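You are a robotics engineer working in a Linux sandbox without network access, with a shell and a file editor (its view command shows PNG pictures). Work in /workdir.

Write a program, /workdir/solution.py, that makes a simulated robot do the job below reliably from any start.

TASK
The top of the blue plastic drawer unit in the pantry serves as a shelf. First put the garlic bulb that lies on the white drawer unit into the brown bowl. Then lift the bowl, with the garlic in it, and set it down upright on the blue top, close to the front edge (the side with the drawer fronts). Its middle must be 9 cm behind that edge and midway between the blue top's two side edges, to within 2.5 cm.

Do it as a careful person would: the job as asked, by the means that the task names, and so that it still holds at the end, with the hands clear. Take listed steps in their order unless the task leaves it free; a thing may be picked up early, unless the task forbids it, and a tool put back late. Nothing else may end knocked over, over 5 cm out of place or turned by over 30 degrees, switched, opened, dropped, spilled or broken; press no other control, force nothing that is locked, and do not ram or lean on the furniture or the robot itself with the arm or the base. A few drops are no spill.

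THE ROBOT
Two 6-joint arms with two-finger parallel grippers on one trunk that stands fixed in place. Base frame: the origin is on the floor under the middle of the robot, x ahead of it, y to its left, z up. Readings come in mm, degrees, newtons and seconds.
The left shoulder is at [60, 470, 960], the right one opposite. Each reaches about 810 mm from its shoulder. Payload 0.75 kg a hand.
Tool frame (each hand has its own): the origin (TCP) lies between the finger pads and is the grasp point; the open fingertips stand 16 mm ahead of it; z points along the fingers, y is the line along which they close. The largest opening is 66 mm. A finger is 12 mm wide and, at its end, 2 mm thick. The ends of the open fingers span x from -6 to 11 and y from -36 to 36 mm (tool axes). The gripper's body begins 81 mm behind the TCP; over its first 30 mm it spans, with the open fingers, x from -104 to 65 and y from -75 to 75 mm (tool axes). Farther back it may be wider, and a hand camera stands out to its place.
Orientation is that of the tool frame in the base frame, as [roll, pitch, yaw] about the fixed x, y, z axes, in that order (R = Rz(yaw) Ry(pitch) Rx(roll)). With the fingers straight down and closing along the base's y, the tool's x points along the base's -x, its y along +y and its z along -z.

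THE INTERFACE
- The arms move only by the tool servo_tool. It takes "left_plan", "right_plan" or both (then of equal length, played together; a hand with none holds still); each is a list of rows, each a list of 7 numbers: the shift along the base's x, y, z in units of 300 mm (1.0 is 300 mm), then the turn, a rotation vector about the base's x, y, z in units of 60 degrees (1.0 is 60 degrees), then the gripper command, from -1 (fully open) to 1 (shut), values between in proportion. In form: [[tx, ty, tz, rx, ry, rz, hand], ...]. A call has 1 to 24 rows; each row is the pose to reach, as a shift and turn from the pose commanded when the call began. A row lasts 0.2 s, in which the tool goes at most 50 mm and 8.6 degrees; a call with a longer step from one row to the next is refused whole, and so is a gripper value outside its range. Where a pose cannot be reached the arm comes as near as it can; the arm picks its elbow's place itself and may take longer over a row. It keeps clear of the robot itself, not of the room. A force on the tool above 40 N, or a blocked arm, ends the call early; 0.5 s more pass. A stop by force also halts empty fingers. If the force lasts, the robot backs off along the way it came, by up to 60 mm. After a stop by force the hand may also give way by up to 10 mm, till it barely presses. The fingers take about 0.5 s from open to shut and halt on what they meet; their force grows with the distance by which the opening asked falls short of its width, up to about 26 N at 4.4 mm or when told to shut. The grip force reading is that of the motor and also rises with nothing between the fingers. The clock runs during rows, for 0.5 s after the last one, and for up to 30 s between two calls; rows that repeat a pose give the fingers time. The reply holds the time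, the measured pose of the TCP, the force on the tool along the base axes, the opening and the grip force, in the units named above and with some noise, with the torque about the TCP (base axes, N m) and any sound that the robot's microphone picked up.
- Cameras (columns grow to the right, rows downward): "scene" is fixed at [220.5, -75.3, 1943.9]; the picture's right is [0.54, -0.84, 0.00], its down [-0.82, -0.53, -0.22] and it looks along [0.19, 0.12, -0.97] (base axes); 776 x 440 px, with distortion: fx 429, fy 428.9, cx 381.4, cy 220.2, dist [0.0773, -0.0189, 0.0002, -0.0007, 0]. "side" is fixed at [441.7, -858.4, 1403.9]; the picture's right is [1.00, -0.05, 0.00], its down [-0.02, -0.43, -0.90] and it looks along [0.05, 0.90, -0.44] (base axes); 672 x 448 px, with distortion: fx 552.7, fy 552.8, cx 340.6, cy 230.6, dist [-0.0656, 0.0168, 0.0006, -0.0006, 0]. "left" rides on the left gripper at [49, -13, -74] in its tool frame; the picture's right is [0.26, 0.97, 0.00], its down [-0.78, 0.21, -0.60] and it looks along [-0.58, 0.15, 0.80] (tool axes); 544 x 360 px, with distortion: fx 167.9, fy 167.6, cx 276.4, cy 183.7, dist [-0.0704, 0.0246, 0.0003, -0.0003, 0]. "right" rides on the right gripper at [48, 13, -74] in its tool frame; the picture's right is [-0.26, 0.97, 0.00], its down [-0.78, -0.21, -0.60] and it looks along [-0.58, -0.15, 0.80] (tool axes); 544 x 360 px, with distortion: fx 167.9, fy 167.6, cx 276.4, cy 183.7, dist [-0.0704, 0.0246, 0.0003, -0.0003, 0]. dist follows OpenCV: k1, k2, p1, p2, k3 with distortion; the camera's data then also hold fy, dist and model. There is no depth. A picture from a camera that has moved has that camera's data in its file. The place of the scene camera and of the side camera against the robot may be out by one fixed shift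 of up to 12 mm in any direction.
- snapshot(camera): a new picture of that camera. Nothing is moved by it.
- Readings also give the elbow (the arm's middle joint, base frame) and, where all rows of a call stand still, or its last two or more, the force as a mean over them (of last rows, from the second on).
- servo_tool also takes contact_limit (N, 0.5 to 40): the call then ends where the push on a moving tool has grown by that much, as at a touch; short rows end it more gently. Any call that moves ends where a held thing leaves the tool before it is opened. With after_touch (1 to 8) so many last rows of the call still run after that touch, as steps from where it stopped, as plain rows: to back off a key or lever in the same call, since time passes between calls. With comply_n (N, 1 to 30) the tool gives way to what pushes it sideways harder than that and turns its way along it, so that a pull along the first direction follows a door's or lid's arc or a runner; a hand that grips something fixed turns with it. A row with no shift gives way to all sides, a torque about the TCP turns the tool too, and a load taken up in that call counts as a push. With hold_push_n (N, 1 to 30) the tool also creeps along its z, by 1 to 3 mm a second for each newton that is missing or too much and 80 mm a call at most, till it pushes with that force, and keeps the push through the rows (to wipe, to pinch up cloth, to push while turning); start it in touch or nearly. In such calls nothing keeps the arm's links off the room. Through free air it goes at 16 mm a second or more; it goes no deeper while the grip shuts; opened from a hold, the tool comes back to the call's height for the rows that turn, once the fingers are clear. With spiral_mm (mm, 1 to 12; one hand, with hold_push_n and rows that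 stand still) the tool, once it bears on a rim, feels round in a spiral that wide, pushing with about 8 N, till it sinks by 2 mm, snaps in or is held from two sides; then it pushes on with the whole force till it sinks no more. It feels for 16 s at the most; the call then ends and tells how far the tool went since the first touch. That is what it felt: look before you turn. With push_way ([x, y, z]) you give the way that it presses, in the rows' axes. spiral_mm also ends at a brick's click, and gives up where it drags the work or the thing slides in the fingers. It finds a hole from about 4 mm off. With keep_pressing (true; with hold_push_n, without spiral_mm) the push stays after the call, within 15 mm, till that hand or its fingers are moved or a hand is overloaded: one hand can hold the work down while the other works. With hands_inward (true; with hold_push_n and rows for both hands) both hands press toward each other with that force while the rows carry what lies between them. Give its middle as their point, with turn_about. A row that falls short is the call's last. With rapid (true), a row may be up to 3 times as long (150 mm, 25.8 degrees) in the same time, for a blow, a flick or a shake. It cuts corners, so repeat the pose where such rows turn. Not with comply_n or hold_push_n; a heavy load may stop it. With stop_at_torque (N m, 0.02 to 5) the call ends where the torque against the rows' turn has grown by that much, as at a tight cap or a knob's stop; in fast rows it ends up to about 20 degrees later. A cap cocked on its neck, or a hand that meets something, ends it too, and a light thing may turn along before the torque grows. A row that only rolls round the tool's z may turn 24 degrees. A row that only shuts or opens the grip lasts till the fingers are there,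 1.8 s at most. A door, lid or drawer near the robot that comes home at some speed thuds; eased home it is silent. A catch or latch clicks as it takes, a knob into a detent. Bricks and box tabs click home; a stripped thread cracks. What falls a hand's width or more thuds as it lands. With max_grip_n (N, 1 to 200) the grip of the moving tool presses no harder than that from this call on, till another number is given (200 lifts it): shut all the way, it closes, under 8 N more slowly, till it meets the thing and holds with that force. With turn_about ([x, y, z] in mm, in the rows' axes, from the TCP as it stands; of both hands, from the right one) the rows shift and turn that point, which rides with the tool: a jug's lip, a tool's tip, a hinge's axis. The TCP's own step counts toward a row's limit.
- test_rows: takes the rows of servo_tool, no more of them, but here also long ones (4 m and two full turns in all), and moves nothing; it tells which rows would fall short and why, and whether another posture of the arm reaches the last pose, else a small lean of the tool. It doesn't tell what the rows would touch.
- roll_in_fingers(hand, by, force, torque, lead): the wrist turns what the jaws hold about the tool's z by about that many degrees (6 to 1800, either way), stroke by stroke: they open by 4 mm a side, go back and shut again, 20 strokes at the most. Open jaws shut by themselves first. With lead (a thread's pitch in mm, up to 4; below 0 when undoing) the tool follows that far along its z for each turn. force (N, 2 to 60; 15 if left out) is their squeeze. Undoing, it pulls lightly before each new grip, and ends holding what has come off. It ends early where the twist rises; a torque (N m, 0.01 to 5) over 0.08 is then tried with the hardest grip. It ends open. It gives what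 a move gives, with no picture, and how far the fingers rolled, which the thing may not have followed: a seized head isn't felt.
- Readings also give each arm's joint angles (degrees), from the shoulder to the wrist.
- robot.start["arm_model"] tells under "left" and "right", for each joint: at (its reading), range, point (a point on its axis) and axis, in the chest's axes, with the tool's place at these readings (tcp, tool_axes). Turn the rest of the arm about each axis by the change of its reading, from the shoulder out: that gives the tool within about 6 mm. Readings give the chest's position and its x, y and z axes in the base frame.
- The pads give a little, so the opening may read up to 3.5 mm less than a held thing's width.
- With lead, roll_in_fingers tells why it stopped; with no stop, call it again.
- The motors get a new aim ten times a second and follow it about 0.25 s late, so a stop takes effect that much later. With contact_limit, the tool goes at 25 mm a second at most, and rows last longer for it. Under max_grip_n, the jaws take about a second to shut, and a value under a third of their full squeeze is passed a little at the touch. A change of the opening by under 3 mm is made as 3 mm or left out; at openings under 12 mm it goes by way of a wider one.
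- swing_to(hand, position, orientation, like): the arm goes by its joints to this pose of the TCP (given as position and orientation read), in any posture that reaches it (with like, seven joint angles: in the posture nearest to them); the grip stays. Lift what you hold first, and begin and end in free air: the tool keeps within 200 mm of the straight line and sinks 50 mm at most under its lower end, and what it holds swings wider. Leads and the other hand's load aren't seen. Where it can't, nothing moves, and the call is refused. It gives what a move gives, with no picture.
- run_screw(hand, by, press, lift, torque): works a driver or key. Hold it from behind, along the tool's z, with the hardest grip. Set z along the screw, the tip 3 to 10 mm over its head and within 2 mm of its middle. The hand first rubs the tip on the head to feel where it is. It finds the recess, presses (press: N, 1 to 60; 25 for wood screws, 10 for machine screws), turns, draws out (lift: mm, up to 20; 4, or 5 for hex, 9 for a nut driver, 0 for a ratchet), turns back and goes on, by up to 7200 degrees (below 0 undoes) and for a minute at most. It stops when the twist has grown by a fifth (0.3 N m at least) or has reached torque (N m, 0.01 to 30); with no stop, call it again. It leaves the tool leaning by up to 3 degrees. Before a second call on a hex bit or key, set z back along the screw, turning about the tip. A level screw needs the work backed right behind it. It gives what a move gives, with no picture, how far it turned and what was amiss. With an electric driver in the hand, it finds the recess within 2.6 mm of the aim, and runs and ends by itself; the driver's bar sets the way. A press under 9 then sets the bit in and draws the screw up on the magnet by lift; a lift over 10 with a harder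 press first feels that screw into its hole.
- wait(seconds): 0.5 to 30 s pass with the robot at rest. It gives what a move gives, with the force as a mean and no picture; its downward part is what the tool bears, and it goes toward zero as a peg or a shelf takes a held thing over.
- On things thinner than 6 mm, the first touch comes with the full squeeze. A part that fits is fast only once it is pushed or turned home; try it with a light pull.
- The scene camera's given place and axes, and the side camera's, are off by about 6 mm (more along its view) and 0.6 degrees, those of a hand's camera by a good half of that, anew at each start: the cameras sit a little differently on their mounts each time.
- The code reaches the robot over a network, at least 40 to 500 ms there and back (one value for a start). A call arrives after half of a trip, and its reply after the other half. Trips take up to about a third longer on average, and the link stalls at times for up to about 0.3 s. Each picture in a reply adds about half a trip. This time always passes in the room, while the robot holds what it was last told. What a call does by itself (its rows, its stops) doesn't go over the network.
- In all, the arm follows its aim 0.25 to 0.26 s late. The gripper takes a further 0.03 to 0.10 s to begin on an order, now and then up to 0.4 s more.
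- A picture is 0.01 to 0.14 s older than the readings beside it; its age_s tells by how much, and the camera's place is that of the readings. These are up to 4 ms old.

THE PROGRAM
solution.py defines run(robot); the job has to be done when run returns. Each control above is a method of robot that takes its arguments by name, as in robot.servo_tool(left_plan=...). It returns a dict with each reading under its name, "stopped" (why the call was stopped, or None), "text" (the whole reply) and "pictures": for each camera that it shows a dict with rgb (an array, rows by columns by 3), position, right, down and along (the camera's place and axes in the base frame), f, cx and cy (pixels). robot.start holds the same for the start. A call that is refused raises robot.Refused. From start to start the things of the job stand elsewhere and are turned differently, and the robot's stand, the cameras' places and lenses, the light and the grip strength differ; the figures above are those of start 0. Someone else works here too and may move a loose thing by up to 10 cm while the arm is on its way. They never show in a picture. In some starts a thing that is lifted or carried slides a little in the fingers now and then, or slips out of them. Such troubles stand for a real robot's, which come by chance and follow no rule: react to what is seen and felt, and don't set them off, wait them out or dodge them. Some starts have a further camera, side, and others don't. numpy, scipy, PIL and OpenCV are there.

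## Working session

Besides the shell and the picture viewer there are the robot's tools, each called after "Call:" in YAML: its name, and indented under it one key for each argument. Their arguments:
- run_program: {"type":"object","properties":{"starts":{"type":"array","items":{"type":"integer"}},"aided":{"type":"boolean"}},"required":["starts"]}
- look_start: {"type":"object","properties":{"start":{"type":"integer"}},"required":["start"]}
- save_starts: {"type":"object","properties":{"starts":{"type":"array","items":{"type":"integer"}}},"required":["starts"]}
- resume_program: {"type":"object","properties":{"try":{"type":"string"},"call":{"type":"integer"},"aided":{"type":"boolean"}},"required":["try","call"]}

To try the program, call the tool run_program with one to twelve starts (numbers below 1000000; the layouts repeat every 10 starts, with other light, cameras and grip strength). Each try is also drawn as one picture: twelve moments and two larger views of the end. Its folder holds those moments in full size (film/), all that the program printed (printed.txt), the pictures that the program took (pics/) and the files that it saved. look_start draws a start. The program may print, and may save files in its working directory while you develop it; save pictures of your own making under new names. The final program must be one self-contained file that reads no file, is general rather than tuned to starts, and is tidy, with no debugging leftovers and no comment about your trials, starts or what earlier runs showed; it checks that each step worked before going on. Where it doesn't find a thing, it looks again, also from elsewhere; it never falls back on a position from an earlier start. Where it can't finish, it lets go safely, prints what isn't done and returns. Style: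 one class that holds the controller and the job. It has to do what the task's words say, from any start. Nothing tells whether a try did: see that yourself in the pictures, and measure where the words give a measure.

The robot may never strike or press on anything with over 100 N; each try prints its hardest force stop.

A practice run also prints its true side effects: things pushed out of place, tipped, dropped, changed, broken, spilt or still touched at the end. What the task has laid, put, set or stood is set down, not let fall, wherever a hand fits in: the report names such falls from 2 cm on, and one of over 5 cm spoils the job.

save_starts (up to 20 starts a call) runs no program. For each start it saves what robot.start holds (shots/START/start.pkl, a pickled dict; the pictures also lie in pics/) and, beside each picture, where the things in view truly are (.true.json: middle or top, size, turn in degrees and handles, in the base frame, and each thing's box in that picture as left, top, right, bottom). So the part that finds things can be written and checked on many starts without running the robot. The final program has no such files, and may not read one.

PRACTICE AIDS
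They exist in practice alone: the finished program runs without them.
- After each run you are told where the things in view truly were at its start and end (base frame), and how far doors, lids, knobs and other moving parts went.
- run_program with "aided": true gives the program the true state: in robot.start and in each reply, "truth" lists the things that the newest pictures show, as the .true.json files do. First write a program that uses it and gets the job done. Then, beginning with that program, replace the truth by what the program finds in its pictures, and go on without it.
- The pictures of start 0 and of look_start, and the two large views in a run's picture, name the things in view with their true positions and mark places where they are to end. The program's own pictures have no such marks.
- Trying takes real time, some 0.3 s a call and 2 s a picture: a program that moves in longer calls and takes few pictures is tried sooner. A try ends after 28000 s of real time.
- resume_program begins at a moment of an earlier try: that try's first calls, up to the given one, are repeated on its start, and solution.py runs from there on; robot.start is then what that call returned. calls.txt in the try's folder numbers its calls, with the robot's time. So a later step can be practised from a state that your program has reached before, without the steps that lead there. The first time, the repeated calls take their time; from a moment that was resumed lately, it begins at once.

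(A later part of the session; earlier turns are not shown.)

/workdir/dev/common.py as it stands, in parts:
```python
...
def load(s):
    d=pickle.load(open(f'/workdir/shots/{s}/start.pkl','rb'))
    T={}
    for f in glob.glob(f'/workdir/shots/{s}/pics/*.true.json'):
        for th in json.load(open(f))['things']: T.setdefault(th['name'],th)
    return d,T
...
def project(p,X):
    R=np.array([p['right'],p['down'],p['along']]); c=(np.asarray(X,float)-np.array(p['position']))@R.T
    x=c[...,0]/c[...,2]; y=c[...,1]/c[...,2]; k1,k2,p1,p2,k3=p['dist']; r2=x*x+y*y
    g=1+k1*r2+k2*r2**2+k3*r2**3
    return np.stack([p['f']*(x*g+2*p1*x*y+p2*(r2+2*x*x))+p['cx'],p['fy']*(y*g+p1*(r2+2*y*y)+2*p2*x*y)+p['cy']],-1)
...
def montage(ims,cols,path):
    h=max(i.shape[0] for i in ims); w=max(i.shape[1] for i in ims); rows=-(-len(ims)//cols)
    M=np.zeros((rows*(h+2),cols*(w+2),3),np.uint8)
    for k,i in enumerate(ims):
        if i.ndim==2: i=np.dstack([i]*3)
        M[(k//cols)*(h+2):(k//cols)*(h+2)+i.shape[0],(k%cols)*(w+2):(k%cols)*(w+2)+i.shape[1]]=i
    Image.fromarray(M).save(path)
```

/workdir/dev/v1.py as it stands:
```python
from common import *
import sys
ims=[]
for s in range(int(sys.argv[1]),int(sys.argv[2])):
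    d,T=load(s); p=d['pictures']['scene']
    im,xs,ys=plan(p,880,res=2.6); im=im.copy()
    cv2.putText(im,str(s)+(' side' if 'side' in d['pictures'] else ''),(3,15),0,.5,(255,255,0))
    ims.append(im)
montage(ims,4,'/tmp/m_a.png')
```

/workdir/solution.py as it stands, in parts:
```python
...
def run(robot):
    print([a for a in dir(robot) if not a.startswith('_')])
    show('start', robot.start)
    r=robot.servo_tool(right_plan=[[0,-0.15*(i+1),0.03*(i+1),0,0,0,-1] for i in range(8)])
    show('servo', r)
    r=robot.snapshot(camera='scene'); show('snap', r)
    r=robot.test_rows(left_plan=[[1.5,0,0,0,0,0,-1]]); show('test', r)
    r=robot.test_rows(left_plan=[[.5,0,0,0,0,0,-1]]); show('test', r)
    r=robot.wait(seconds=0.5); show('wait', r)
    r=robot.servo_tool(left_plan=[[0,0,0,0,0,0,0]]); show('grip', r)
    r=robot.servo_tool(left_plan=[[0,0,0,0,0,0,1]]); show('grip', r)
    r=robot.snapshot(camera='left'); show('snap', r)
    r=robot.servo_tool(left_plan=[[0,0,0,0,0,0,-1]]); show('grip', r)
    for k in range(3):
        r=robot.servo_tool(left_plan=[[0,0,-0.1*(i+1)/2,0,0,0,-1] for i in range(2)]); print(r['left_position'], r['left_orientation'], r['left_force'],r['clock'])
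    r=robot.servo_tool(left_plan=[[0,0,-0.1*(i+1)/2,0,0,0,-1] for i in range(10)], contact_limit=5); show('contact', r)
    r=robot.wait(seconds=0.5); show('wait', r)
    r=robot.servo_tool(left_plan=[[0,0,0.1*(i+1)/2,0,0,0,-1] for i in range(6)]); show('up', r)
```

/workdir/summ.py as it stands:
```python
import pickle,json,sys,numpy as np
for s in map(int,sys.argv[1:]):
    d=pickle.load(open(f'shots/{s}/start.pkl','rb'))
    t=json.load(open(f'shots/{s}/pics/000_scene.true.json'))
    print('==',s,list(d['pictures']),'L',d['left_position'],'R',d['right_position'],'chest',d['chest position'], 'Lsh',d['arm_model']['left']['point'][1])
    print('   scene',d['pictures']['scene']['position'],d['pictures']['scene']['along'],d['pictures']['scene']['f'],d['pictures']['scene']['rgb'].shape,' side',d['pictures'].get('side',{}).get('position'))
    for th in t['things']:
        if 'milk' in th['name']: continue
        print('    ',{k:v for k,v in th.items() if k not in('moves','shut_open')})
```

```bash
cd /workdir/dev; python3 v1.py 12 36; cp /tmp/m_a.png /tmp/m_b.png; python3 v1.py 36 60; cd ..; python3 summ.py $(seq 20 59) | grep -v "name" | cut -c1-150
```

```text
== 20 ['scene', 'right', 'left', 'side'] L [290.0, 302.6, 1173.0] R [300.6, -469.8, 1157.8] chest [-0.1, -0.1, 960.0] Lsh [60.0, 470.0, 0.0]
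   scene [ 337.  -114.5 1919.4] [ 0.1022  0.1466 -0.9839] 405.8 (440, 776, 3)  side [  -53.1 -1157.5  1308.9]
== 21 ['scene', 'right', 'left', 'side'] L [342.5, 241.2, 1084.9] R [289.3, -21.4, 1082.4] chest [0.3, -0.1, 960.0] Lsh [60.0, 470.0, 0.0]
   scene [ 555.7  -74.3 1917.3] [ 0.0165  0.1302 -0.9914] 493.7 (440, 776, 3)  side [ 229.8 -826.7 1252.9]
== 22 ['scene', 'right', 'left', 'side'] L [297.2, 294.8, 1170.7] R [289.9, -15.6, 1083.1] chest [-0.1, 0.1, 960.0] Lsh [60.0, 470.0, 0.0]
   scene [ 495.   -3. 1934.] [-0.1156  0.0385 -0.9926] 428.0 (440, 776, 3)  side [ 229.2 -802.7 1347. ]
== 23 ['scene', 'right', 'left', 'side'] L [327.4, 260.9, 1085.3] R [286.4, -48.6, 1103.8] chest [-0.1, 0.0, 960.0] Lsh [60.0, 470.0, 0.0]
   scene [ 573.4 -114.8 2260.3] [-0.1181  0.0759 -0.9901] 579.6 (440, 776, 3)  side [ 546.2 -837.6 1296. ]
== 24 ['scene', 'right', 'left', 'side'] L [362.9, 339.1, 1085.2] R [287.9, -33.9, 1083.2] chest [-0.1, 0.0, 960.1] Lsh [60.0, 470.0, 0.0]
   scene [ 133.5  -15.5 1896.4] [ 0.2878  0.0571 -0.956 ] 515.6 (440, 776, 3)  side [ 371.1 -850.7 1244.6]
== 25 ['scene', 'right', 'left', 'side'] L [290.2, 302.1, 1162.9] R [300.5, -470.6, 1158.0] chest [-0.2, -0.0, 959.9] Lsh [60.0, 470.0, 0.0]
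   scene [  36.6 -145.2 2230.9] [ 0.3188  0.0684 -0.9453] 579.6 (440, 776, 3)  side [ -28.3  720.5 1193. ]
== 26 ['scene', 'right', 'left', 'side'] L [293.2, 299.2, 1167.8] R [288.6, -33.5, 1082.9] chest [0.1, -0.1, 959.8] Lsh [60.0, 470.0, 0.0]
   scene [ 358.4 -151.5 1903.2] [ 0.1564  0.2877 -0.9449] 456.0 (440, 776, 3)  side [-262.9  519.  1223.4]
== 27 ['scene', 'right', 'left', 'side'] L [286.1, 208.7, 1115.6] R [284.7, -58.0, 1083.8] chest [0.0, -0.1, 960.0] Lsh [60.0, 470.0, 0.0]
   scene [ 460.3  -41.3 1932.9] [-0.0785  0.0076 -0.9969] 534.8 (440, 776, 3)  side [ 427.  -852.8 1259. ]
== 28 ['scene', 'right', 'left', 'side'] L [331.9, 255.4, 1085.4] R [289.4, -22.6, 1082.5] chest [-0.0, -0.0, 959.8] Lsh [60.0, 470.0, 0.0]
   scene [ 578.6 -220.6 1868.6] [-0.0829  0.2831 -0.9555] 429.2 (440, 776, 3)  side [-333.5  456.8 1195.3]
== 29 ['scene', 'right', 'left', 'side'] L [304.8, 181.0, 1085.0] R [287.7, -37.4, 1083.5] chest [-0.1, 0.0, 959.9] Lsh [60.0, 470.0, 0.0]
   scene [ 429.9 -140.5 1906.3] [-0.0025  0.1386 -0.9903] 541.9 (440, 776, 3)  side [ 614.1 -852.9 1248.7]
== 30 ['scene', 'right', 'left', 'side'] L [298.0, 294.3, 1154.4] R [289.4, -25.1, 1082.4] chest [0.0, -0.2, 960.1] Lsh [60.0, 470.0, 0.0]
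   scene [ 364.4  -64.7 1939. ] [ 0.0685  0.0877 -0.9938] 407.9 (440, 776, 3)  side [-323.3  484.4 1219.9]
== 31 ['scene', 'right', 'left', 'side'] L [321.1, 268.9, 1126.1] R [285.2, -53.5, 1083.5] chest [0.1, -0.0, 960.0] Lsh [60.0, 470.0, 0.0]
   scene [ 579.  -322.4 1859. ] [-0.1267  0.3063 -0.9435] 419.5 (440, 776, 3)  side [ 283.9 -819.  1325.9]
== 32 ['scene', 'right', 'left', 'side'] L [302.7, 289.0, 1109.3] R [288.4, -33.6, 1083.2] chest [-0.2, -0.1, 960.0] Lsh [60.0, 470.0, 0.0]
   scene [ 532.4 -148.  1915.7] [-0.095  0.157 -0.983] 413.4 (440, 776, 3)  side [ 359.1 -856.5 1219.2]
== 33 ['scene', 'right', 'left', 'side'] L [338.0, 247.0, 1085.1] R [280.4, -73.8, 1083.4] chest [-0.1, 0.0, 960.1] Lsh [60.0, 470.0, 0.0]
   scene [ 507.9  -16.6 1920.1] [-0.0869  0.0686 -0.9938] 392.6 (440, 776, 3)  side [ 454.6 -840.6 1316.9]
== 34 ['scene', 'right', 'left', 'side'] L [334.3, 251.7, 1085.4] R [300.2, -470.5, 1157.9] chest [-0.0, -0.0, 960.1] Lsh [60.0, 470.0, 0.0]
   scene [ 590.3 -279.9 1874.9] [-0.2286  0.2156 -0.9493] 394.1 (440, 776, 3)  side [-187.3  530.6 1235.2]
== 35 ['scene', 'right', 'left', 'side'] L [299.2, 402.2, 1150.6] R [300.8, -470.5, 1158.4] chest [0.1, 0.2, 960.0] Lsh [60.0, 470.0, 0.0]
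   scene [ 182.1  -28.3 1918.9] [ 0.2458  0.0856 -0.9655] 462.7 (440, 776, 3)  side [ 560.8 -869.5 1346.6]
== 36 ['scene', 'right', 'left', 'side'] L [317.1, 318.2, 1138.3] R [289.5, -13.9, 1081.8] chest [0.0, -0.0, 959.8] Lsh [60.0, 470.0, 0.0]
   scene [ 555.8  355.8 1879.2] [-0.1012 -0.2456 -0.9641] 549.9 (440, 776, 3)  side [ 162.4 -751.  1221.8]
== 37 ['scene', 'right', 'left', 'side'] L [314.9, 275.0, 1135.9] R [285.7, -53.9, 1106.9] chest [0.1, -0.1, 959.8] Lsh [60.0, 470.0, 0.0]
   scene [ 522.8  303.8 1875.4] [-0.1448 -0.3248 -0.9346] 541.6 (440, 776, 3)  side [ 324.8 -829.4 1325.3]
== 38 ['scene', 'right', 'left', 'side'] L [283.4, 308.1, 1184.6] R [290.3, -15.2, 1082.7] chest [-0.1, -0.0, 960.1] Lsh [60.0, 470.0, 0.0]
   scene [ 414.2  -44.5 1920.5] [-0.0017  0.106  -0.9944] 529.9 (440, 776, 3)  side [-242.4  567.4 1267.3]
== 39 ['scene', 'right', 'left', 'side'] L [307.8, 176.1, 1084.8] R [287.6, -38.5, 1083.5] chest [-0.1, -0.1, 959.9] Lsh [60.0, 470.0, 0.0]
   scene [ 565.4 -156.3 1898.5] [-0.0659  0.1916 -0.9793] 406.0 (440, 776, 3)  side [ 281.8 -847.6 1246.3]
== 40 ['scene', 'right', 'left', 'side'] L [384.0, 428.1, 1139.4] R [300.3, -469.8, 1157.7] chest [0.1, 0.1, 960.0] Lsh [60.0, 470.0, 0.0]
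   scene [ 549.3   11.1 1952.6] [-0.151  -0.0767 -0.9856] 423.3 (440, 776, 3)  side [ 475.7 -881.  1338.2]
== 41 ['scene', 'right', 'left', 'side'] L [322.3, 267.0, 1085.4] R [289.3, -24.1, 1082.5] chest [0.1, 0.0, 960.0] Lsh [60.0, 470.0, 0.0]
   scene [ 605.9  310.3 1849.6] [-0.1209 -0.2775 -0.9531] 566.0 (440, 776, 3)  side [ 378.7 -846.7 1285.9]
== 42 ['scene', 'right', 'left', 'side'] L [360.4, 406.9, 1085.8] R [300.6, -470.1, 1157.9] chest [-0.1, -0.1, 960.1] Lsh [60.0, 470.0, 0.0]
   scene [ 250.1   21.6 1936.1] [ 0.1148 -0.0091 -0.9934] 565.9 (440, 776, 3)  side [ 529.6 -893.1 1287.6]
== 43 ['scene', 'right', 'left', 'side'] L [336.5, 249.4, 1085.1] R [286.3, -47.3, 1083.2] chest [0.1, -0.0, 960.0] Lsh [60.0, 470.0, 0.0]
   scene [  81.5  -80.3 1856.6] [ 0.3829  0.0856 -0.9198] 473.4 (440, 776, 3)  side [ 419.8 -833.9 1340.6]
== 44 ['scene', 'right', 'left', 'side'] L [358.7, 341.1, 1085.7] R [300.2, -470.5, 1158.0] chest [-0.1, 0.2, 960.1] Lsh [60.0, 470.0, 0.0]
   scene [ 115.3  -33.7 1866.3] [ 0.3169  0.0788 -0.9452] 483.0 (440, 776, 3)  side [ 174.5 -881.  1211. ]
== 45 ['scene', 'right', 'left', 'side'] L [290.0, 380.5, 1170.3] R [300.6, -470.7, 1158.2] chest [-0.0, 0.1, 960.0] Lsh [60.0, 470.0, 0.0]
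   scene [ 185. -156. 1907.] [ 0.2666  0.2058 -0.9416] 427.8 (440, 776, 3)  side [ 248.7 -895.2 1232. ]
== 46 ['scene', 'right', 'left', 'side'] L [290.7, 301.6, 1147.1] R [300.4, -470.0, 1158.1] chest [0.2, -0.0, 960.1] Lsh [60.0, 470.0, 0.0]
   scene [ 381.7 -259.6 1923.3] [ 0.1067  0.3734 -0.9215] 492.5 (440, 776, 3)  side [ 613.7 -917.7 1224.7]
== 47 ['scene', 'right', 'left', 'side'] L [347.4, 233.2, 1084.7] R [285.3, -54.6, 1083.8] chest [0.1, -0.1, 960.0] Lsh [60.0, 470.0, 0.0]
   scene [ 523.6 -351.9 2227.7] [-0.1039  0.239  -0.9654] 579.6 (440, 776, 3)  side [ 406.9 -868.3 1177.2]
== 48 ['scene', 'right', 'left', 'side'] L [342.2, 340.1, 1135.4] R [288.8, -30.6, 1082.9] chest [0.1, -0.1, 959.9] Lsh [60.0, 470.0, 0.0]
   scene [ 195.8  209.  1879.4] [ 0.2149 -0.1857 -0.9588] 542.1 (440, 776, 3)  side [-255.6  499.9 1360.6]
== 49 ['scene', 'right', 'left', 'side'] L [298.4, 191.7, 1118.4] R [282.6, -64.6, 1083.8] chest [-0.1, 0.0, 959.9] Lsh [60.0, 470.0, 0.0]
   scene [ 660.6 -111.2 1886.8] [-0.2154  0.1144 -0.9698] 400.9 (440, 776, 3)  side [ 453.  -830.7 1365.4]
== 50 ['scene', 'right', 'left', 'side'] L [341.9, 307.8, 1131.3] R [300.5, -469.9, 1157.9] chest [0.0, 0.1, 960.2] Lsh [60.0, 470.0, 0.0]
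   scene [ 549.  -164.8 1908.6] [-0.1682  0.1158 -0.9789] 412.8 (440, 776, 3)  side [-282.8  412.9 1261.6]
== 51 ['scene', 'right', 'left', 'side'] L [324.7, 264.6, 1130.6] R [281.7, -69.0, 1083.2] chest [-0.0, -0.0, 960.0] Lsh [60.0, 470.0, 0.0]
   scene [ 576.8 -339.6 1852.5] [-0.1228  0.3076 -0.9436] 441.9 (440, 776, 3)  side [ 319.2 -807.9 1375. ]
== 52 ['scene', 'right', 'left', 'side'] L [277.5, 220.4, 1152.0] R [287.6, -39.1, 1083.1] chest [-0.1, 0.1, 959.9] Lsh [60.0, 470.0, 0.0]
   scene [ 592.  -127.6 1909.2] [-0.1544  0.154  -0.9759] 396.5 (440, 776, 3)  side [ 540.9 -830.2 1298.9]
== 53 ['scene', 'right', 'left', 'side'] L [285.5, 210.4, 1157.1] R [287.9, -35.8, 1082.8] chest [0.1, 0.0, 959.9] Lsh [60.0, 470.0, 0.0]
   scene [ 528.4  136.8 1904.7] [-0.1433 -0.1717 -0.9747] 498.1 (440, 776, 3)  side [ 451.  -808.9 1402.5]
== 54 ['scene', 'right', 'left', 'side'] L [329.9, 300.1, 1085.6] R [289.4, -14.8, 1082.9] chest [-0.1, 0.0, 960.0] Lsh [60.0, 470.0, 0.0]
   scene [ 555.6  303.8 1883.5] [-0.1736 -0.3249 -0.9297] 525.5 (440, 776, 3)  side [ 109.1 -797.1 1238. ]
== 55 ['scene', 'right', 'left', 'side'] L [336.2, 400.1, 1085.2] R [300.5, -470.6, 1157.9] chest [-0.1, 0.0, 960.0] Lsh [60.0, 470.0, 0.0]
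   scene [ 124.   -50.6 1899.2] [ 0.3134 -0.0061 -0.9496] 555.3 (440, 776, 3)  side [-327.4  328.9 1385.9]
== 56 ['scene', 'right', 'left', 'side'] L [315.7, 275.1, 1144.5] R [300.7, -470.3, 1158.1] chest [0.0, 0.2, 959.9] Lsh [60.0, 470.0, 0.0]
   scene [ 663.2 -318.6 1888.5] [-0.2346  0.2948 -0.9263] 421.8 (440, 776, 3)  side [ 430.6 -923.3 1251.3]
== 57 ['scene', 'right', 'left', 'side'] L [284.5, 211.0, 1141.3] R [288.4, -32.5, 1083.6] chest [0.1, -0.0, 960.0] Lsh [60.0, 470.0, 0.0]
   scene [ 365.6 -322.4 1871.2] [ 0.0617  0.3811 -0.9225] 493.4 (440, 776, 3)  side [  219.2 -1126.9  1499.8]
== 58 ['scene', 'right', 'left', 'side'] L [390.4, 361.7, 1085.3] R [289.6, -21.9, 1082.9] chest [-0.1, 0.1, 959.9] Lsh [60.0, 470.0, 0.0]
   scene [ 215.6  251.2 1881.9] [ 0.1973 -0.2243 -0.9543] 543.4 (440, 776, 3)  side [ 464.6 -777.1 1333.8]
== 59 ['scene', 'right', 'left', 'side'] L [272.4, 227.3, 1150.5] R [288.4, -30.8, 1083.0] chest [-0.1, 0.0, 959.9] Lsh [60.0, 470.0, 0.0]
   scene [ 680.3 -183.3 1871.6] [-0.2312  0.1655 -0.9587] 396.8 (440, 776, 3)  side [ 452.3 -880.6 1174.5]
```

View /tmp/m_b.png

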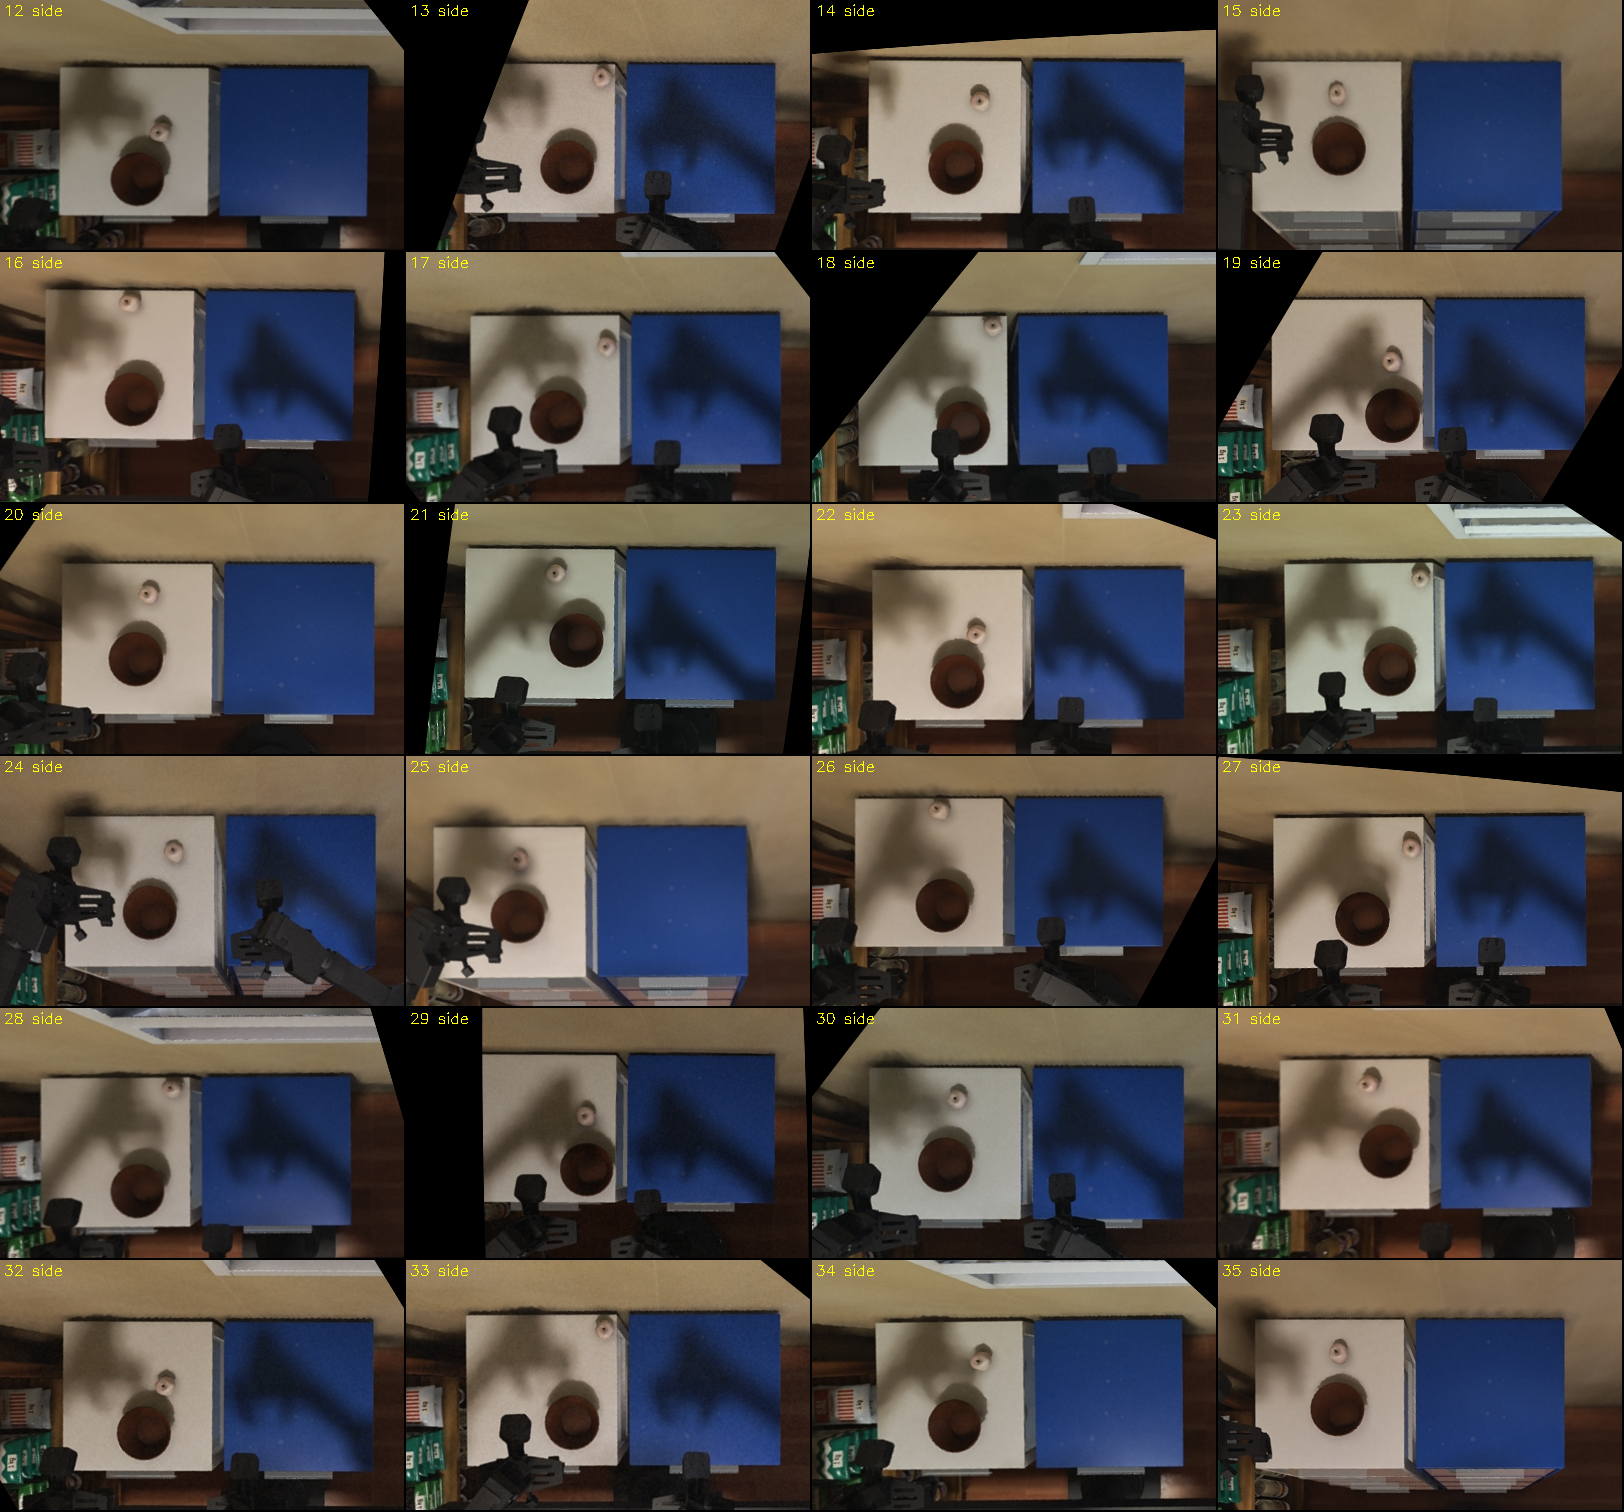

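View /tmp/m_a.png

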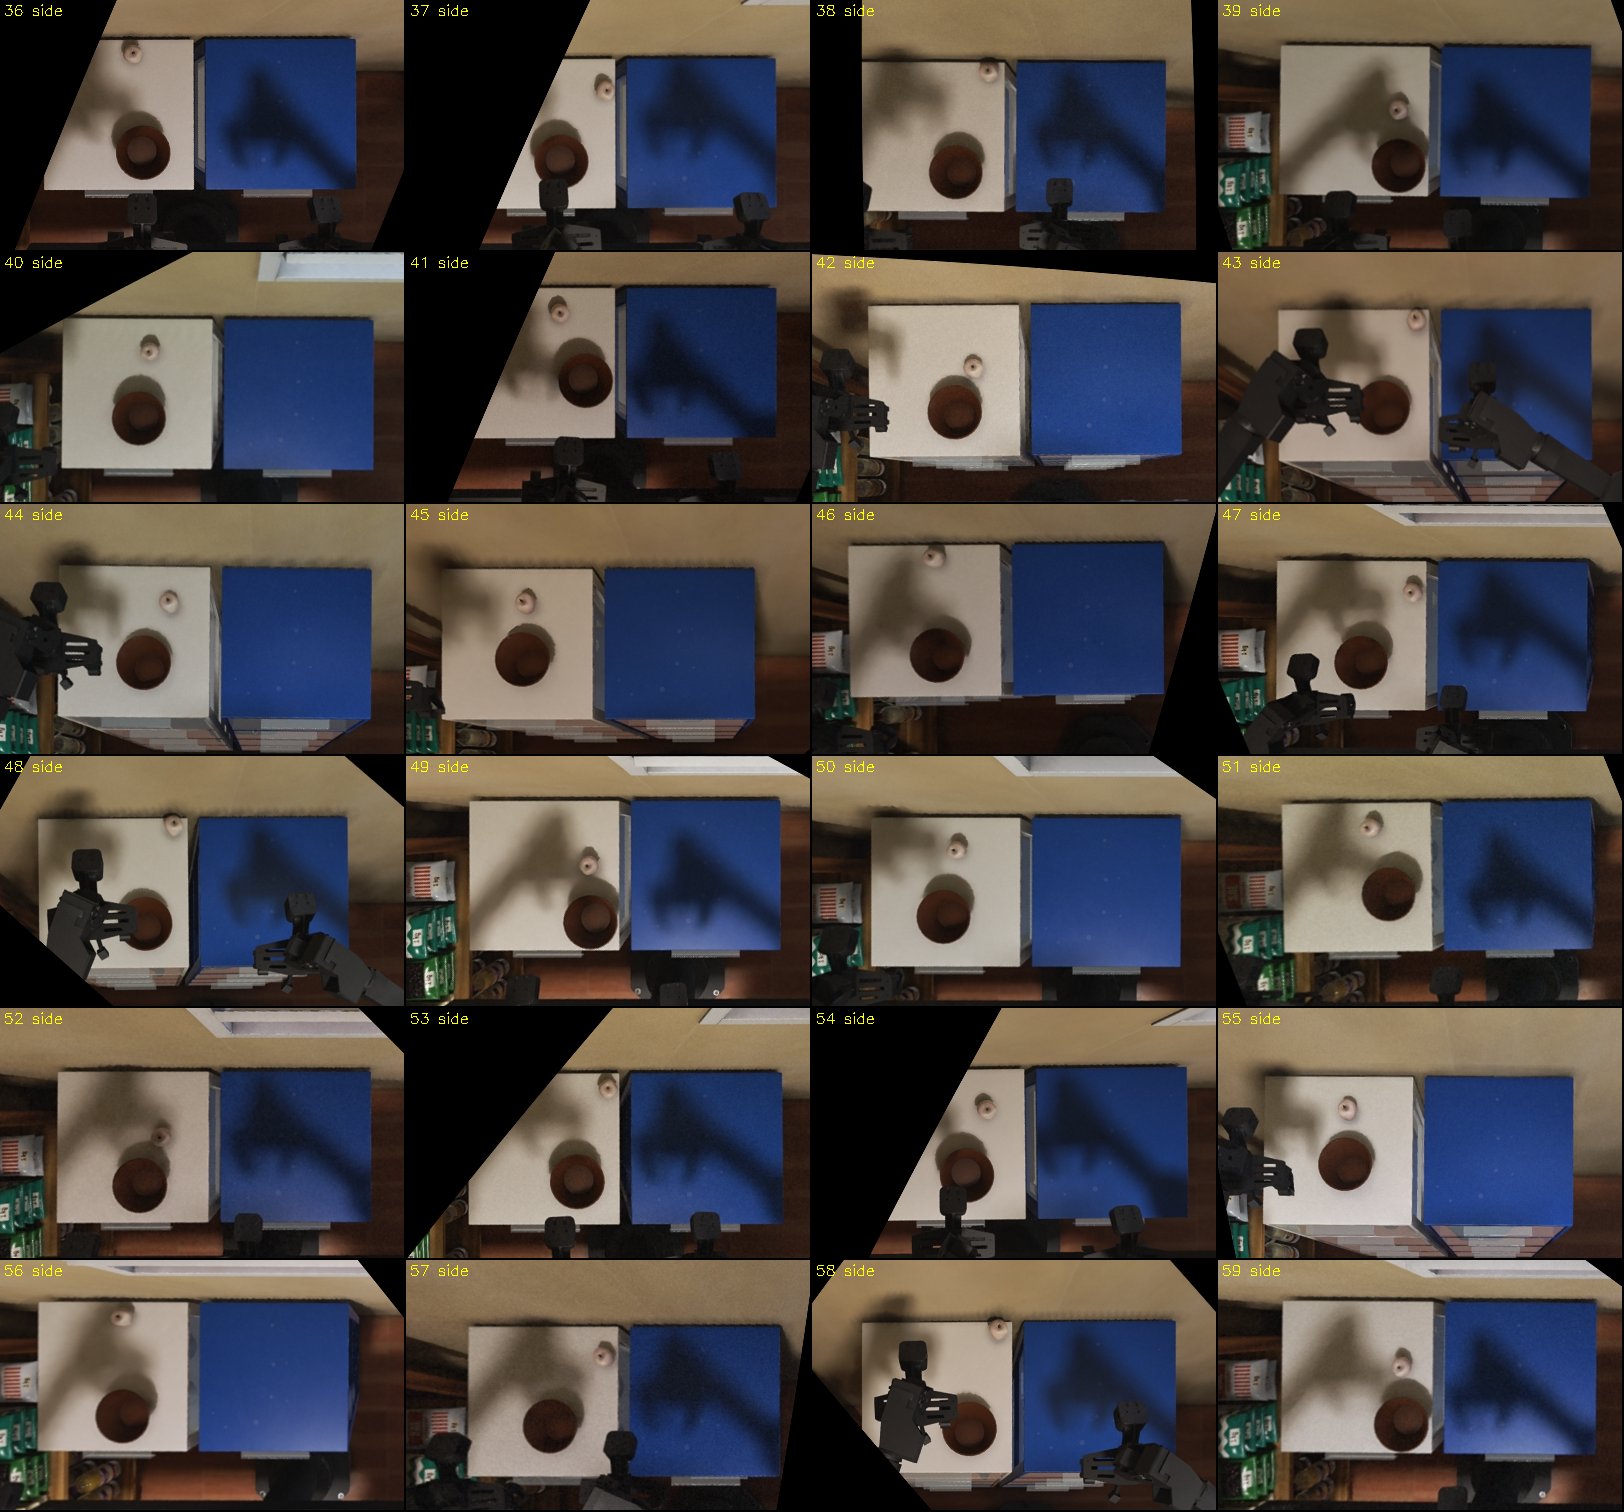

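```bash
cd /workdir/dev; cat > v2.py <<'E'
from common import *
from scipy.spatial.transform import Rotation as Ro
def toolview(s,hand,plane):
    d,T=load(s); p=d['pictures']['side']
    R=Ro.from_euler('xyz',d[hand+'_orientation'],degrees=True).as_matrix(); t=np.array(d[hand+'_position'])
    a=np.arange(-140,140,.7); z=np.arange(-260,40,.7)
    A,Z=np.meshgrid(a,z)
    X=np.stack([A,0*A,Z],-1) if plane=='xz' else np.stack([0*A,A,Z],-1)
    uv=project(p,X@R.T+t).astype(np.float32)
    im=cv2.remap(p['rgb'],uv[...,0],uv[...,1],cv2.INTER_CUBIC)
    im=(255*(im/255.)**.5).astype(np.uint8)
    for v in range(-100,101,50):
        c=int((v+140)/.7); im[::4,c]=(0,255,0); cv2.putText(im,str(v),(c,10),0,.35,(255,255,0))
    for v in range(-250,41,50):
        c=int((v+260)/.7); im[c,::4]=(0,255,0); cv2.putText(im,str(v),(0,c),0,.35,(255,255,0))
    cv2.putText(im,f'{s} {hand} {plane}',(3,420),0,.5,(255,255,0))
    return im
montage([toolview(*a) for a in [(1,'left','xz'),(7,'left','xz'),(47,'left','xz'),(59,'left','xz'),(3,'left','yz'),(10,'left','yz'),(28,'left','yz'),(30,'right','yz')]],4,'/tmp/m_a.png')
E
python3 v2.py
```

```text
(no output)
```

View /tmp/m_a.png

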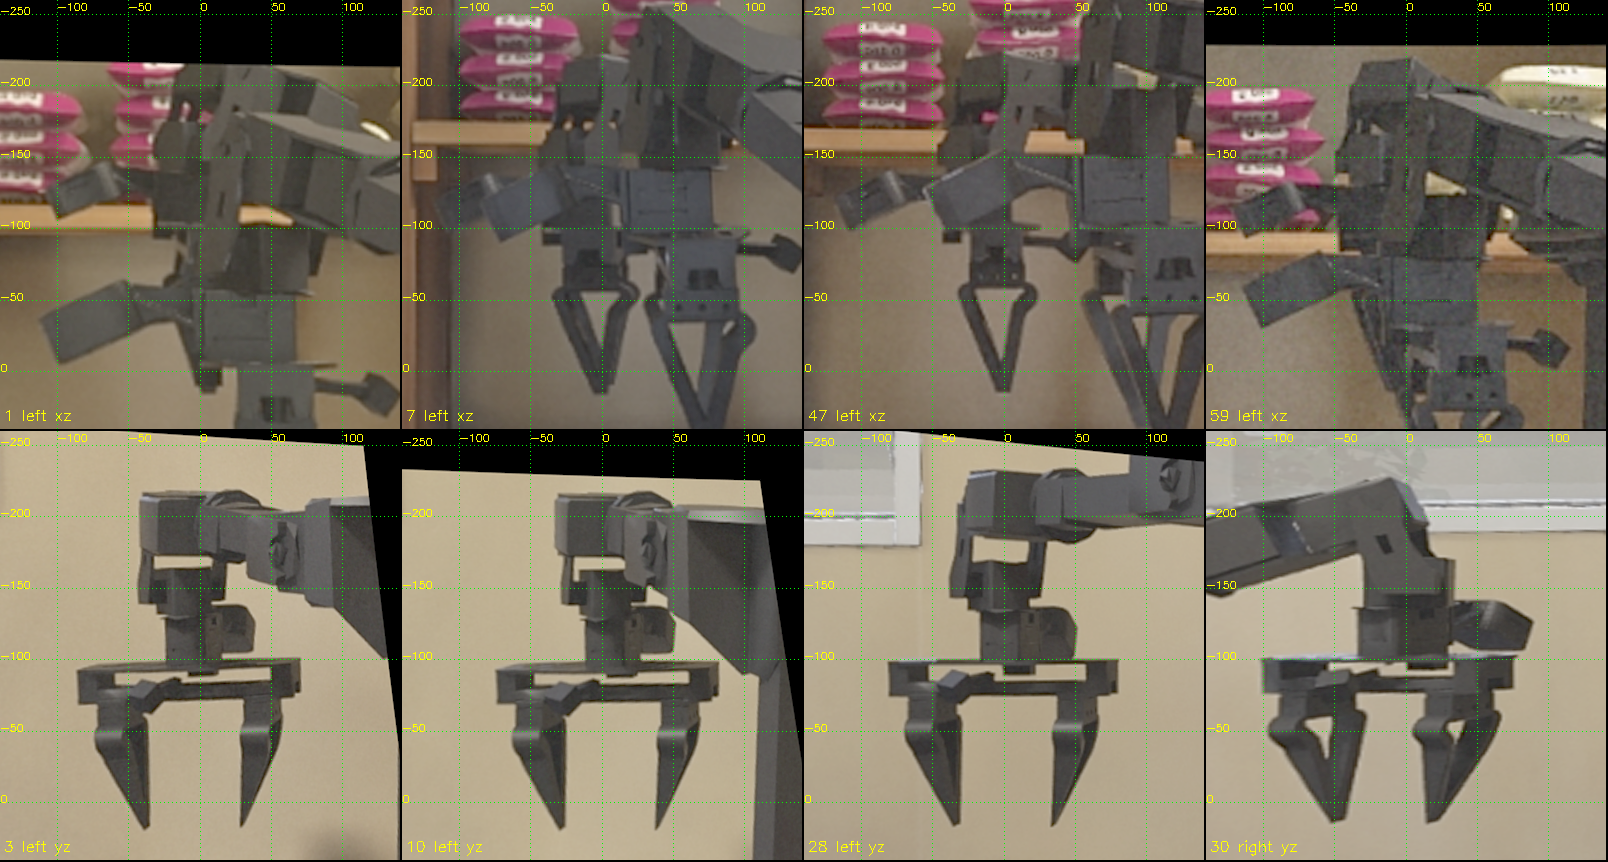

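```bash
cd /workdir; cat > solution.py <<'E'
import numpy as np, pickle
from scipy.spatial.transform import Rotation as Rot

UP = np.array([0., 0., 1.])
DOWN = np.diag([-1., 1., -1.])
def rz(a): return Rot.from_euler('z', a, degrees=True).as_matrix()
def ry(a): return Rot.from_euler('y', a, degrees=True).as_matrix()
def attitude(heading, lean, spin=0.):
    return rz(heading) @ ry(-lean) @ rz(spin) @ DOWN

def hand_points(opening):
    pts = []
    for side in (-1, 1):
        for z in (16, 0, -17, -34, -50, -70):
            back = min(16 - z, 66) / 66
            for x in (-5 - 25 * back, 5 + 25 * back):
                pts += [(x, side * opening / 2, z), (x, side * (opening / 2 + 2 + 23 * back), z)]
    pts += [(x, y, z) for x in (-32, 0, 32) for y in (-78, -39, 0, 39, 78) for z in (-72, -100)]
    pts += [(x, y, z) for x in (45, 66) for y in (-28, -13, 2) for z in (-68, -95)]
    pts += [(x, y, z) for x, z in ((-104, -93), (-114, -120), (-65, -110)) for y in (-22, 0, 22)]
    pts += [(x, y, z) for x in (-35, 35) for y in (-35, 35) for z in (-140, -180, -225)]
    return np.array(pts, float)

class Job:
    def __init__(self, robot):
        self.robot = robot; self.state = robot.start; self.grip = {'left': -1., 'right': -1.}
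        self.log = []; self.T = {}
        self.upd(robot.start)
        m = robot.start['arm_model']['left']
        pt = np.array(m['point'])
        self.shoulder = pt[1] + np.array(robot.start['chest position'])
        self.upper = np.linalg.norm(pt[3] - pt[1]); self.fore = np.linalg.norm(pt[5] - pt[3])
        self.tool = np.linalg.norm(np.array(m['tcp']) - pt[5])
    def upd(self, r):
        for t in r.get('truth', []): self.T[t['name']] = t
    def pose(self, hand='left'):
        return np.array(self.state[hand + '_position']), Rot.from_euler('xyz', self.state[hand + '_orientation'], degrees=True).as_matrix()
    def servo(self, hand, rows, **kw):
        self.state = self.robot.servo_tool(**{hand + '_plan': rows}, **kw); self.upd(self.state)
        if self.state['stopped']: print('STOP', self.state['stopped'])
        return self.state['stopped']
    def step(self, p, R, hand='left', pace=30., **kw):
        p0, R0 = self.pose(hand)
        d = np.array(p) - p0; w = np.degrees(Rot.from_matrix(R @ R0.T).as_rotvec())
        n = int(np.clip(np.ceil(max(np.linalg.norm(d) / pace, np.linalg.norm(w) / 6)), 1, 24))
        return self.servo(hand, [[*(d * k / n / 300), *(w * k / n / 60), self.grip[hand]] for k in range(1, n + 1)], **kw)
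    def go(self, p, R, hand='left', tol=2., tries=4, **kw):
        for i in range(tries):
            if self.step(p, R, hand, **kw): return False
            p0, R0 = self.pose(hand)
            e = p0 - p; a = np.degrees(Rot.from_matrix(R @ R0.T).magnitude())
            print('   go', i, np.round(e, 1), round(a, 1), self.state[hand + '_joint angles'], self.state[hand + '_force'])
            if np.linalg.norm(e) < tol and a < 3: break
        return True
    def jaws(self, w, **kw):
        self.grip['left'] = 1 - w / 33
        self.servo('left', [[0, 0, 0, 0, 0, 0, self.grip['left']]] * 3, **kw)
        print('jaws', w, self.state['left_width'], self.state['left_grasp_force'])
    def snap(self, tag, cams=('left',)):
        for c in cams:
            r = self.robot.snapshot(camera=c); self.upd(r)
            self.log.append(dict(tag=tag, cam=c, pic=r['pictures'][c], state={k: v for k, v in self.state.items() if k.startswith('left')}, T=dict(self.T)))
        print('SNAP', tag, self.pose()[0], self.state['left_width'], [(k[:7], self.T[k]['centre'], self.T[k]['tilt']) for k in ('garlic bulb', 'dessert bowl')])
    def strain(self, p, R):
        v = p - self.tool * R[:, 2] - self.shoulder
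        d = np.linalg.norm(v)
        if d > self.upper + self.fore - 12: return None
        bend = np.arccos((d * d + self.fore ** 2 - self.upper ** 2) / (2 * d * self.fore))
        el = np.arcsin(v[2] / d) - bend
        h = np.array([v[0], v[1], 0]) / np.hypot(v[0], v[1])
        u = h * np.cos(el) + UP * np.sin(el); dn = h * np.sin(el) - UP * np.cos(el)
        z = R[:, 2]
        return d, np.degrees(np.arccos(z @ u)), np.degrees(np.arctan2(z @ np.cross(u, dn), z @ dn))
    def clearance(self, P, bowl):
        h = P[:, 2] - self.z; r = np.hypot(*(P[:, :2] - bowl[:2]).T)
        cone = (r - (40 + 25 * h / 53)) * 0.9
        b = np.where(h > 53, np.hypot(np.maximum(r - 65, 0), h - 53), cone)
        return self.wall - P[:, 0], b, h
    def plan_garlic(self, g, bowl):
        pts = hand_points(66); best = None
        for lean in range(0, 61, 5):
            for heading in range(-90, 61, 10):
                R = attitude(heading, lean)
                s = self.strain(g, R)
                if s is None or s[1] < 15 or abs(s[2]) > 60: continue
                P = pts @ R.T + g
                c = 1e9
                for back in (0, 20, 45):
                    w, b, h = self.clearance(P - back * R[:, 2], bowl)
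                    tip = pts[:, 2] > -20
                    c = min(c, w[~tip].min(), w[tip].min() + 12, b.min() + 5, h[~tip].min() + 8)
                score = min(c, 30) - 0.15 * lean - 0.05 * abs(s[2]) - 0.03 * abs(heading) - 0.2 * max(0, s[0] - 560)
                if best is None or score > best[0]: best = (score, c, heading, lean, s)
        print('plan', best)
        return best[2], best[3]
    def run(self):
        top = np.array(self.T['party drawers top']['top']); self.z = top[2]; self.wall = top[0] + 195
        self.go([280, -470, 1160], DOWN, 'right', tol=30, pace=45)
        self.go([260, 400, 1130], DOWN, tol=30)
        self.snap('home', ('left', 'scene'))
        G = lambda: np.array(self.T['garlic bulb']['centre']); B = lambda: np.array(self.T['dessert bowl']['centre'])
        for _ in range(3):
            g = G(); hd, ln = self.plan_garlic(g, B()); R = attitude(hd, ln)
            self.go(g - 90 * R[:, 2] + 40 * UP, R, tol=5); self.snap('g_far', ('left', 'scene'))
            self.go(g - 60 * R[:, 2], R); self.snap('g_near')
            if np.linalg.norm(G() - g) < 5: break
        self.go(g - 35 * R[:, 2], R); self.snap('g_near2')
        self.go(g + 1 * UP, R, pace=12, tries=2); self.snap('g_at')
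        self.jaws(0, max_grip_n=15); self.snap('g_held')
        self.go(g - 30 * R[:, 2] + 40 * UP, R, tol=10); self.snap('g_up')
        b = B(); az = np.degrees(np.arctan2(*(b - self.shoulder)[1::-1])); R = attitude(az, 10)
        self.go([b[0], b[1], self.z + 95], R); self.snap('b_over', ('left', 'scene'))
        b = B()
        self.go([b[0], b[1], self.z + 55], R); self.snap('b_over2')
        self.step([b[0], b[1], self.z + 15], R, pace=10, contact_limit=4); self.snap('b_in')
        self.jaws(60); self.snap('b_rel')
        self.go([b[0], b[1], self.z + 130], R, tol=10); self.snap('b_out', ('left', 'scene'))
        self.jaws(36, max_grip_n=200)
        b = B(); az = np.degrees(np.arctan2(*(b - self.shoulder)[1::-1])); R = attitude(az, 25, 90)
        def rim(c, az, up=0): return np.array([c[0], c[1], self.z + 43 + up]) - 59 * rz(az)[:, 0]
        self.go(rim(b, az) - 80 * R[:, 2], R); self.snap('r_far', ('left', 'scene'))
        b = B()
        self.go(rim(b, az) - 45 * R[:, 2], R); self.snap('r_near')
        self.go(rim(b, az), R, pace=12, tries=2); self.snap('r_at')
        self.jaws(0); self.snap('r_held')
        self.go(rim(b, az, 30), R, pace=10, tol=4); self.snap('r_up', ('left', 'side'))
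        goal = top + [-107, 0, 0]; az2 = np.degrees(np.arctan2(*(goal - self.shoulder)[1::-1])); R2 = attitude(az2, 25, 90)
        self.go(rim((b + goal) / 2, (az + az2) / 2, 30), attitude((az + az2) / 2, 25, 90), pace=20, tol=10); self.snap('r_mid')
        self.go(rim(goal, az2, 30), R2, pace=20, tol=3); self.snap('r_over', ('left', 'scene', 'side'))
        self.step(rim(goal, az2, -12), R2, pace=10, contact_limit=5); self.snap('r_down')
        self.jaws(24); self.snap('r_rel')
        self.go(self.pose()[0] - 70 * R2[:, 2], R2, pace=15, tol=10); self.snap('r_out')
        self.go([260, 400, 1130], DOWN, tol=30); self.snap('end', ('scene',))
def run(robot):
    j = Job(robot)
    try: j.run()
    finally: pickle.dump(j.log, open('log.pkl', 'wb'))
E
```

```text
(no output)
```

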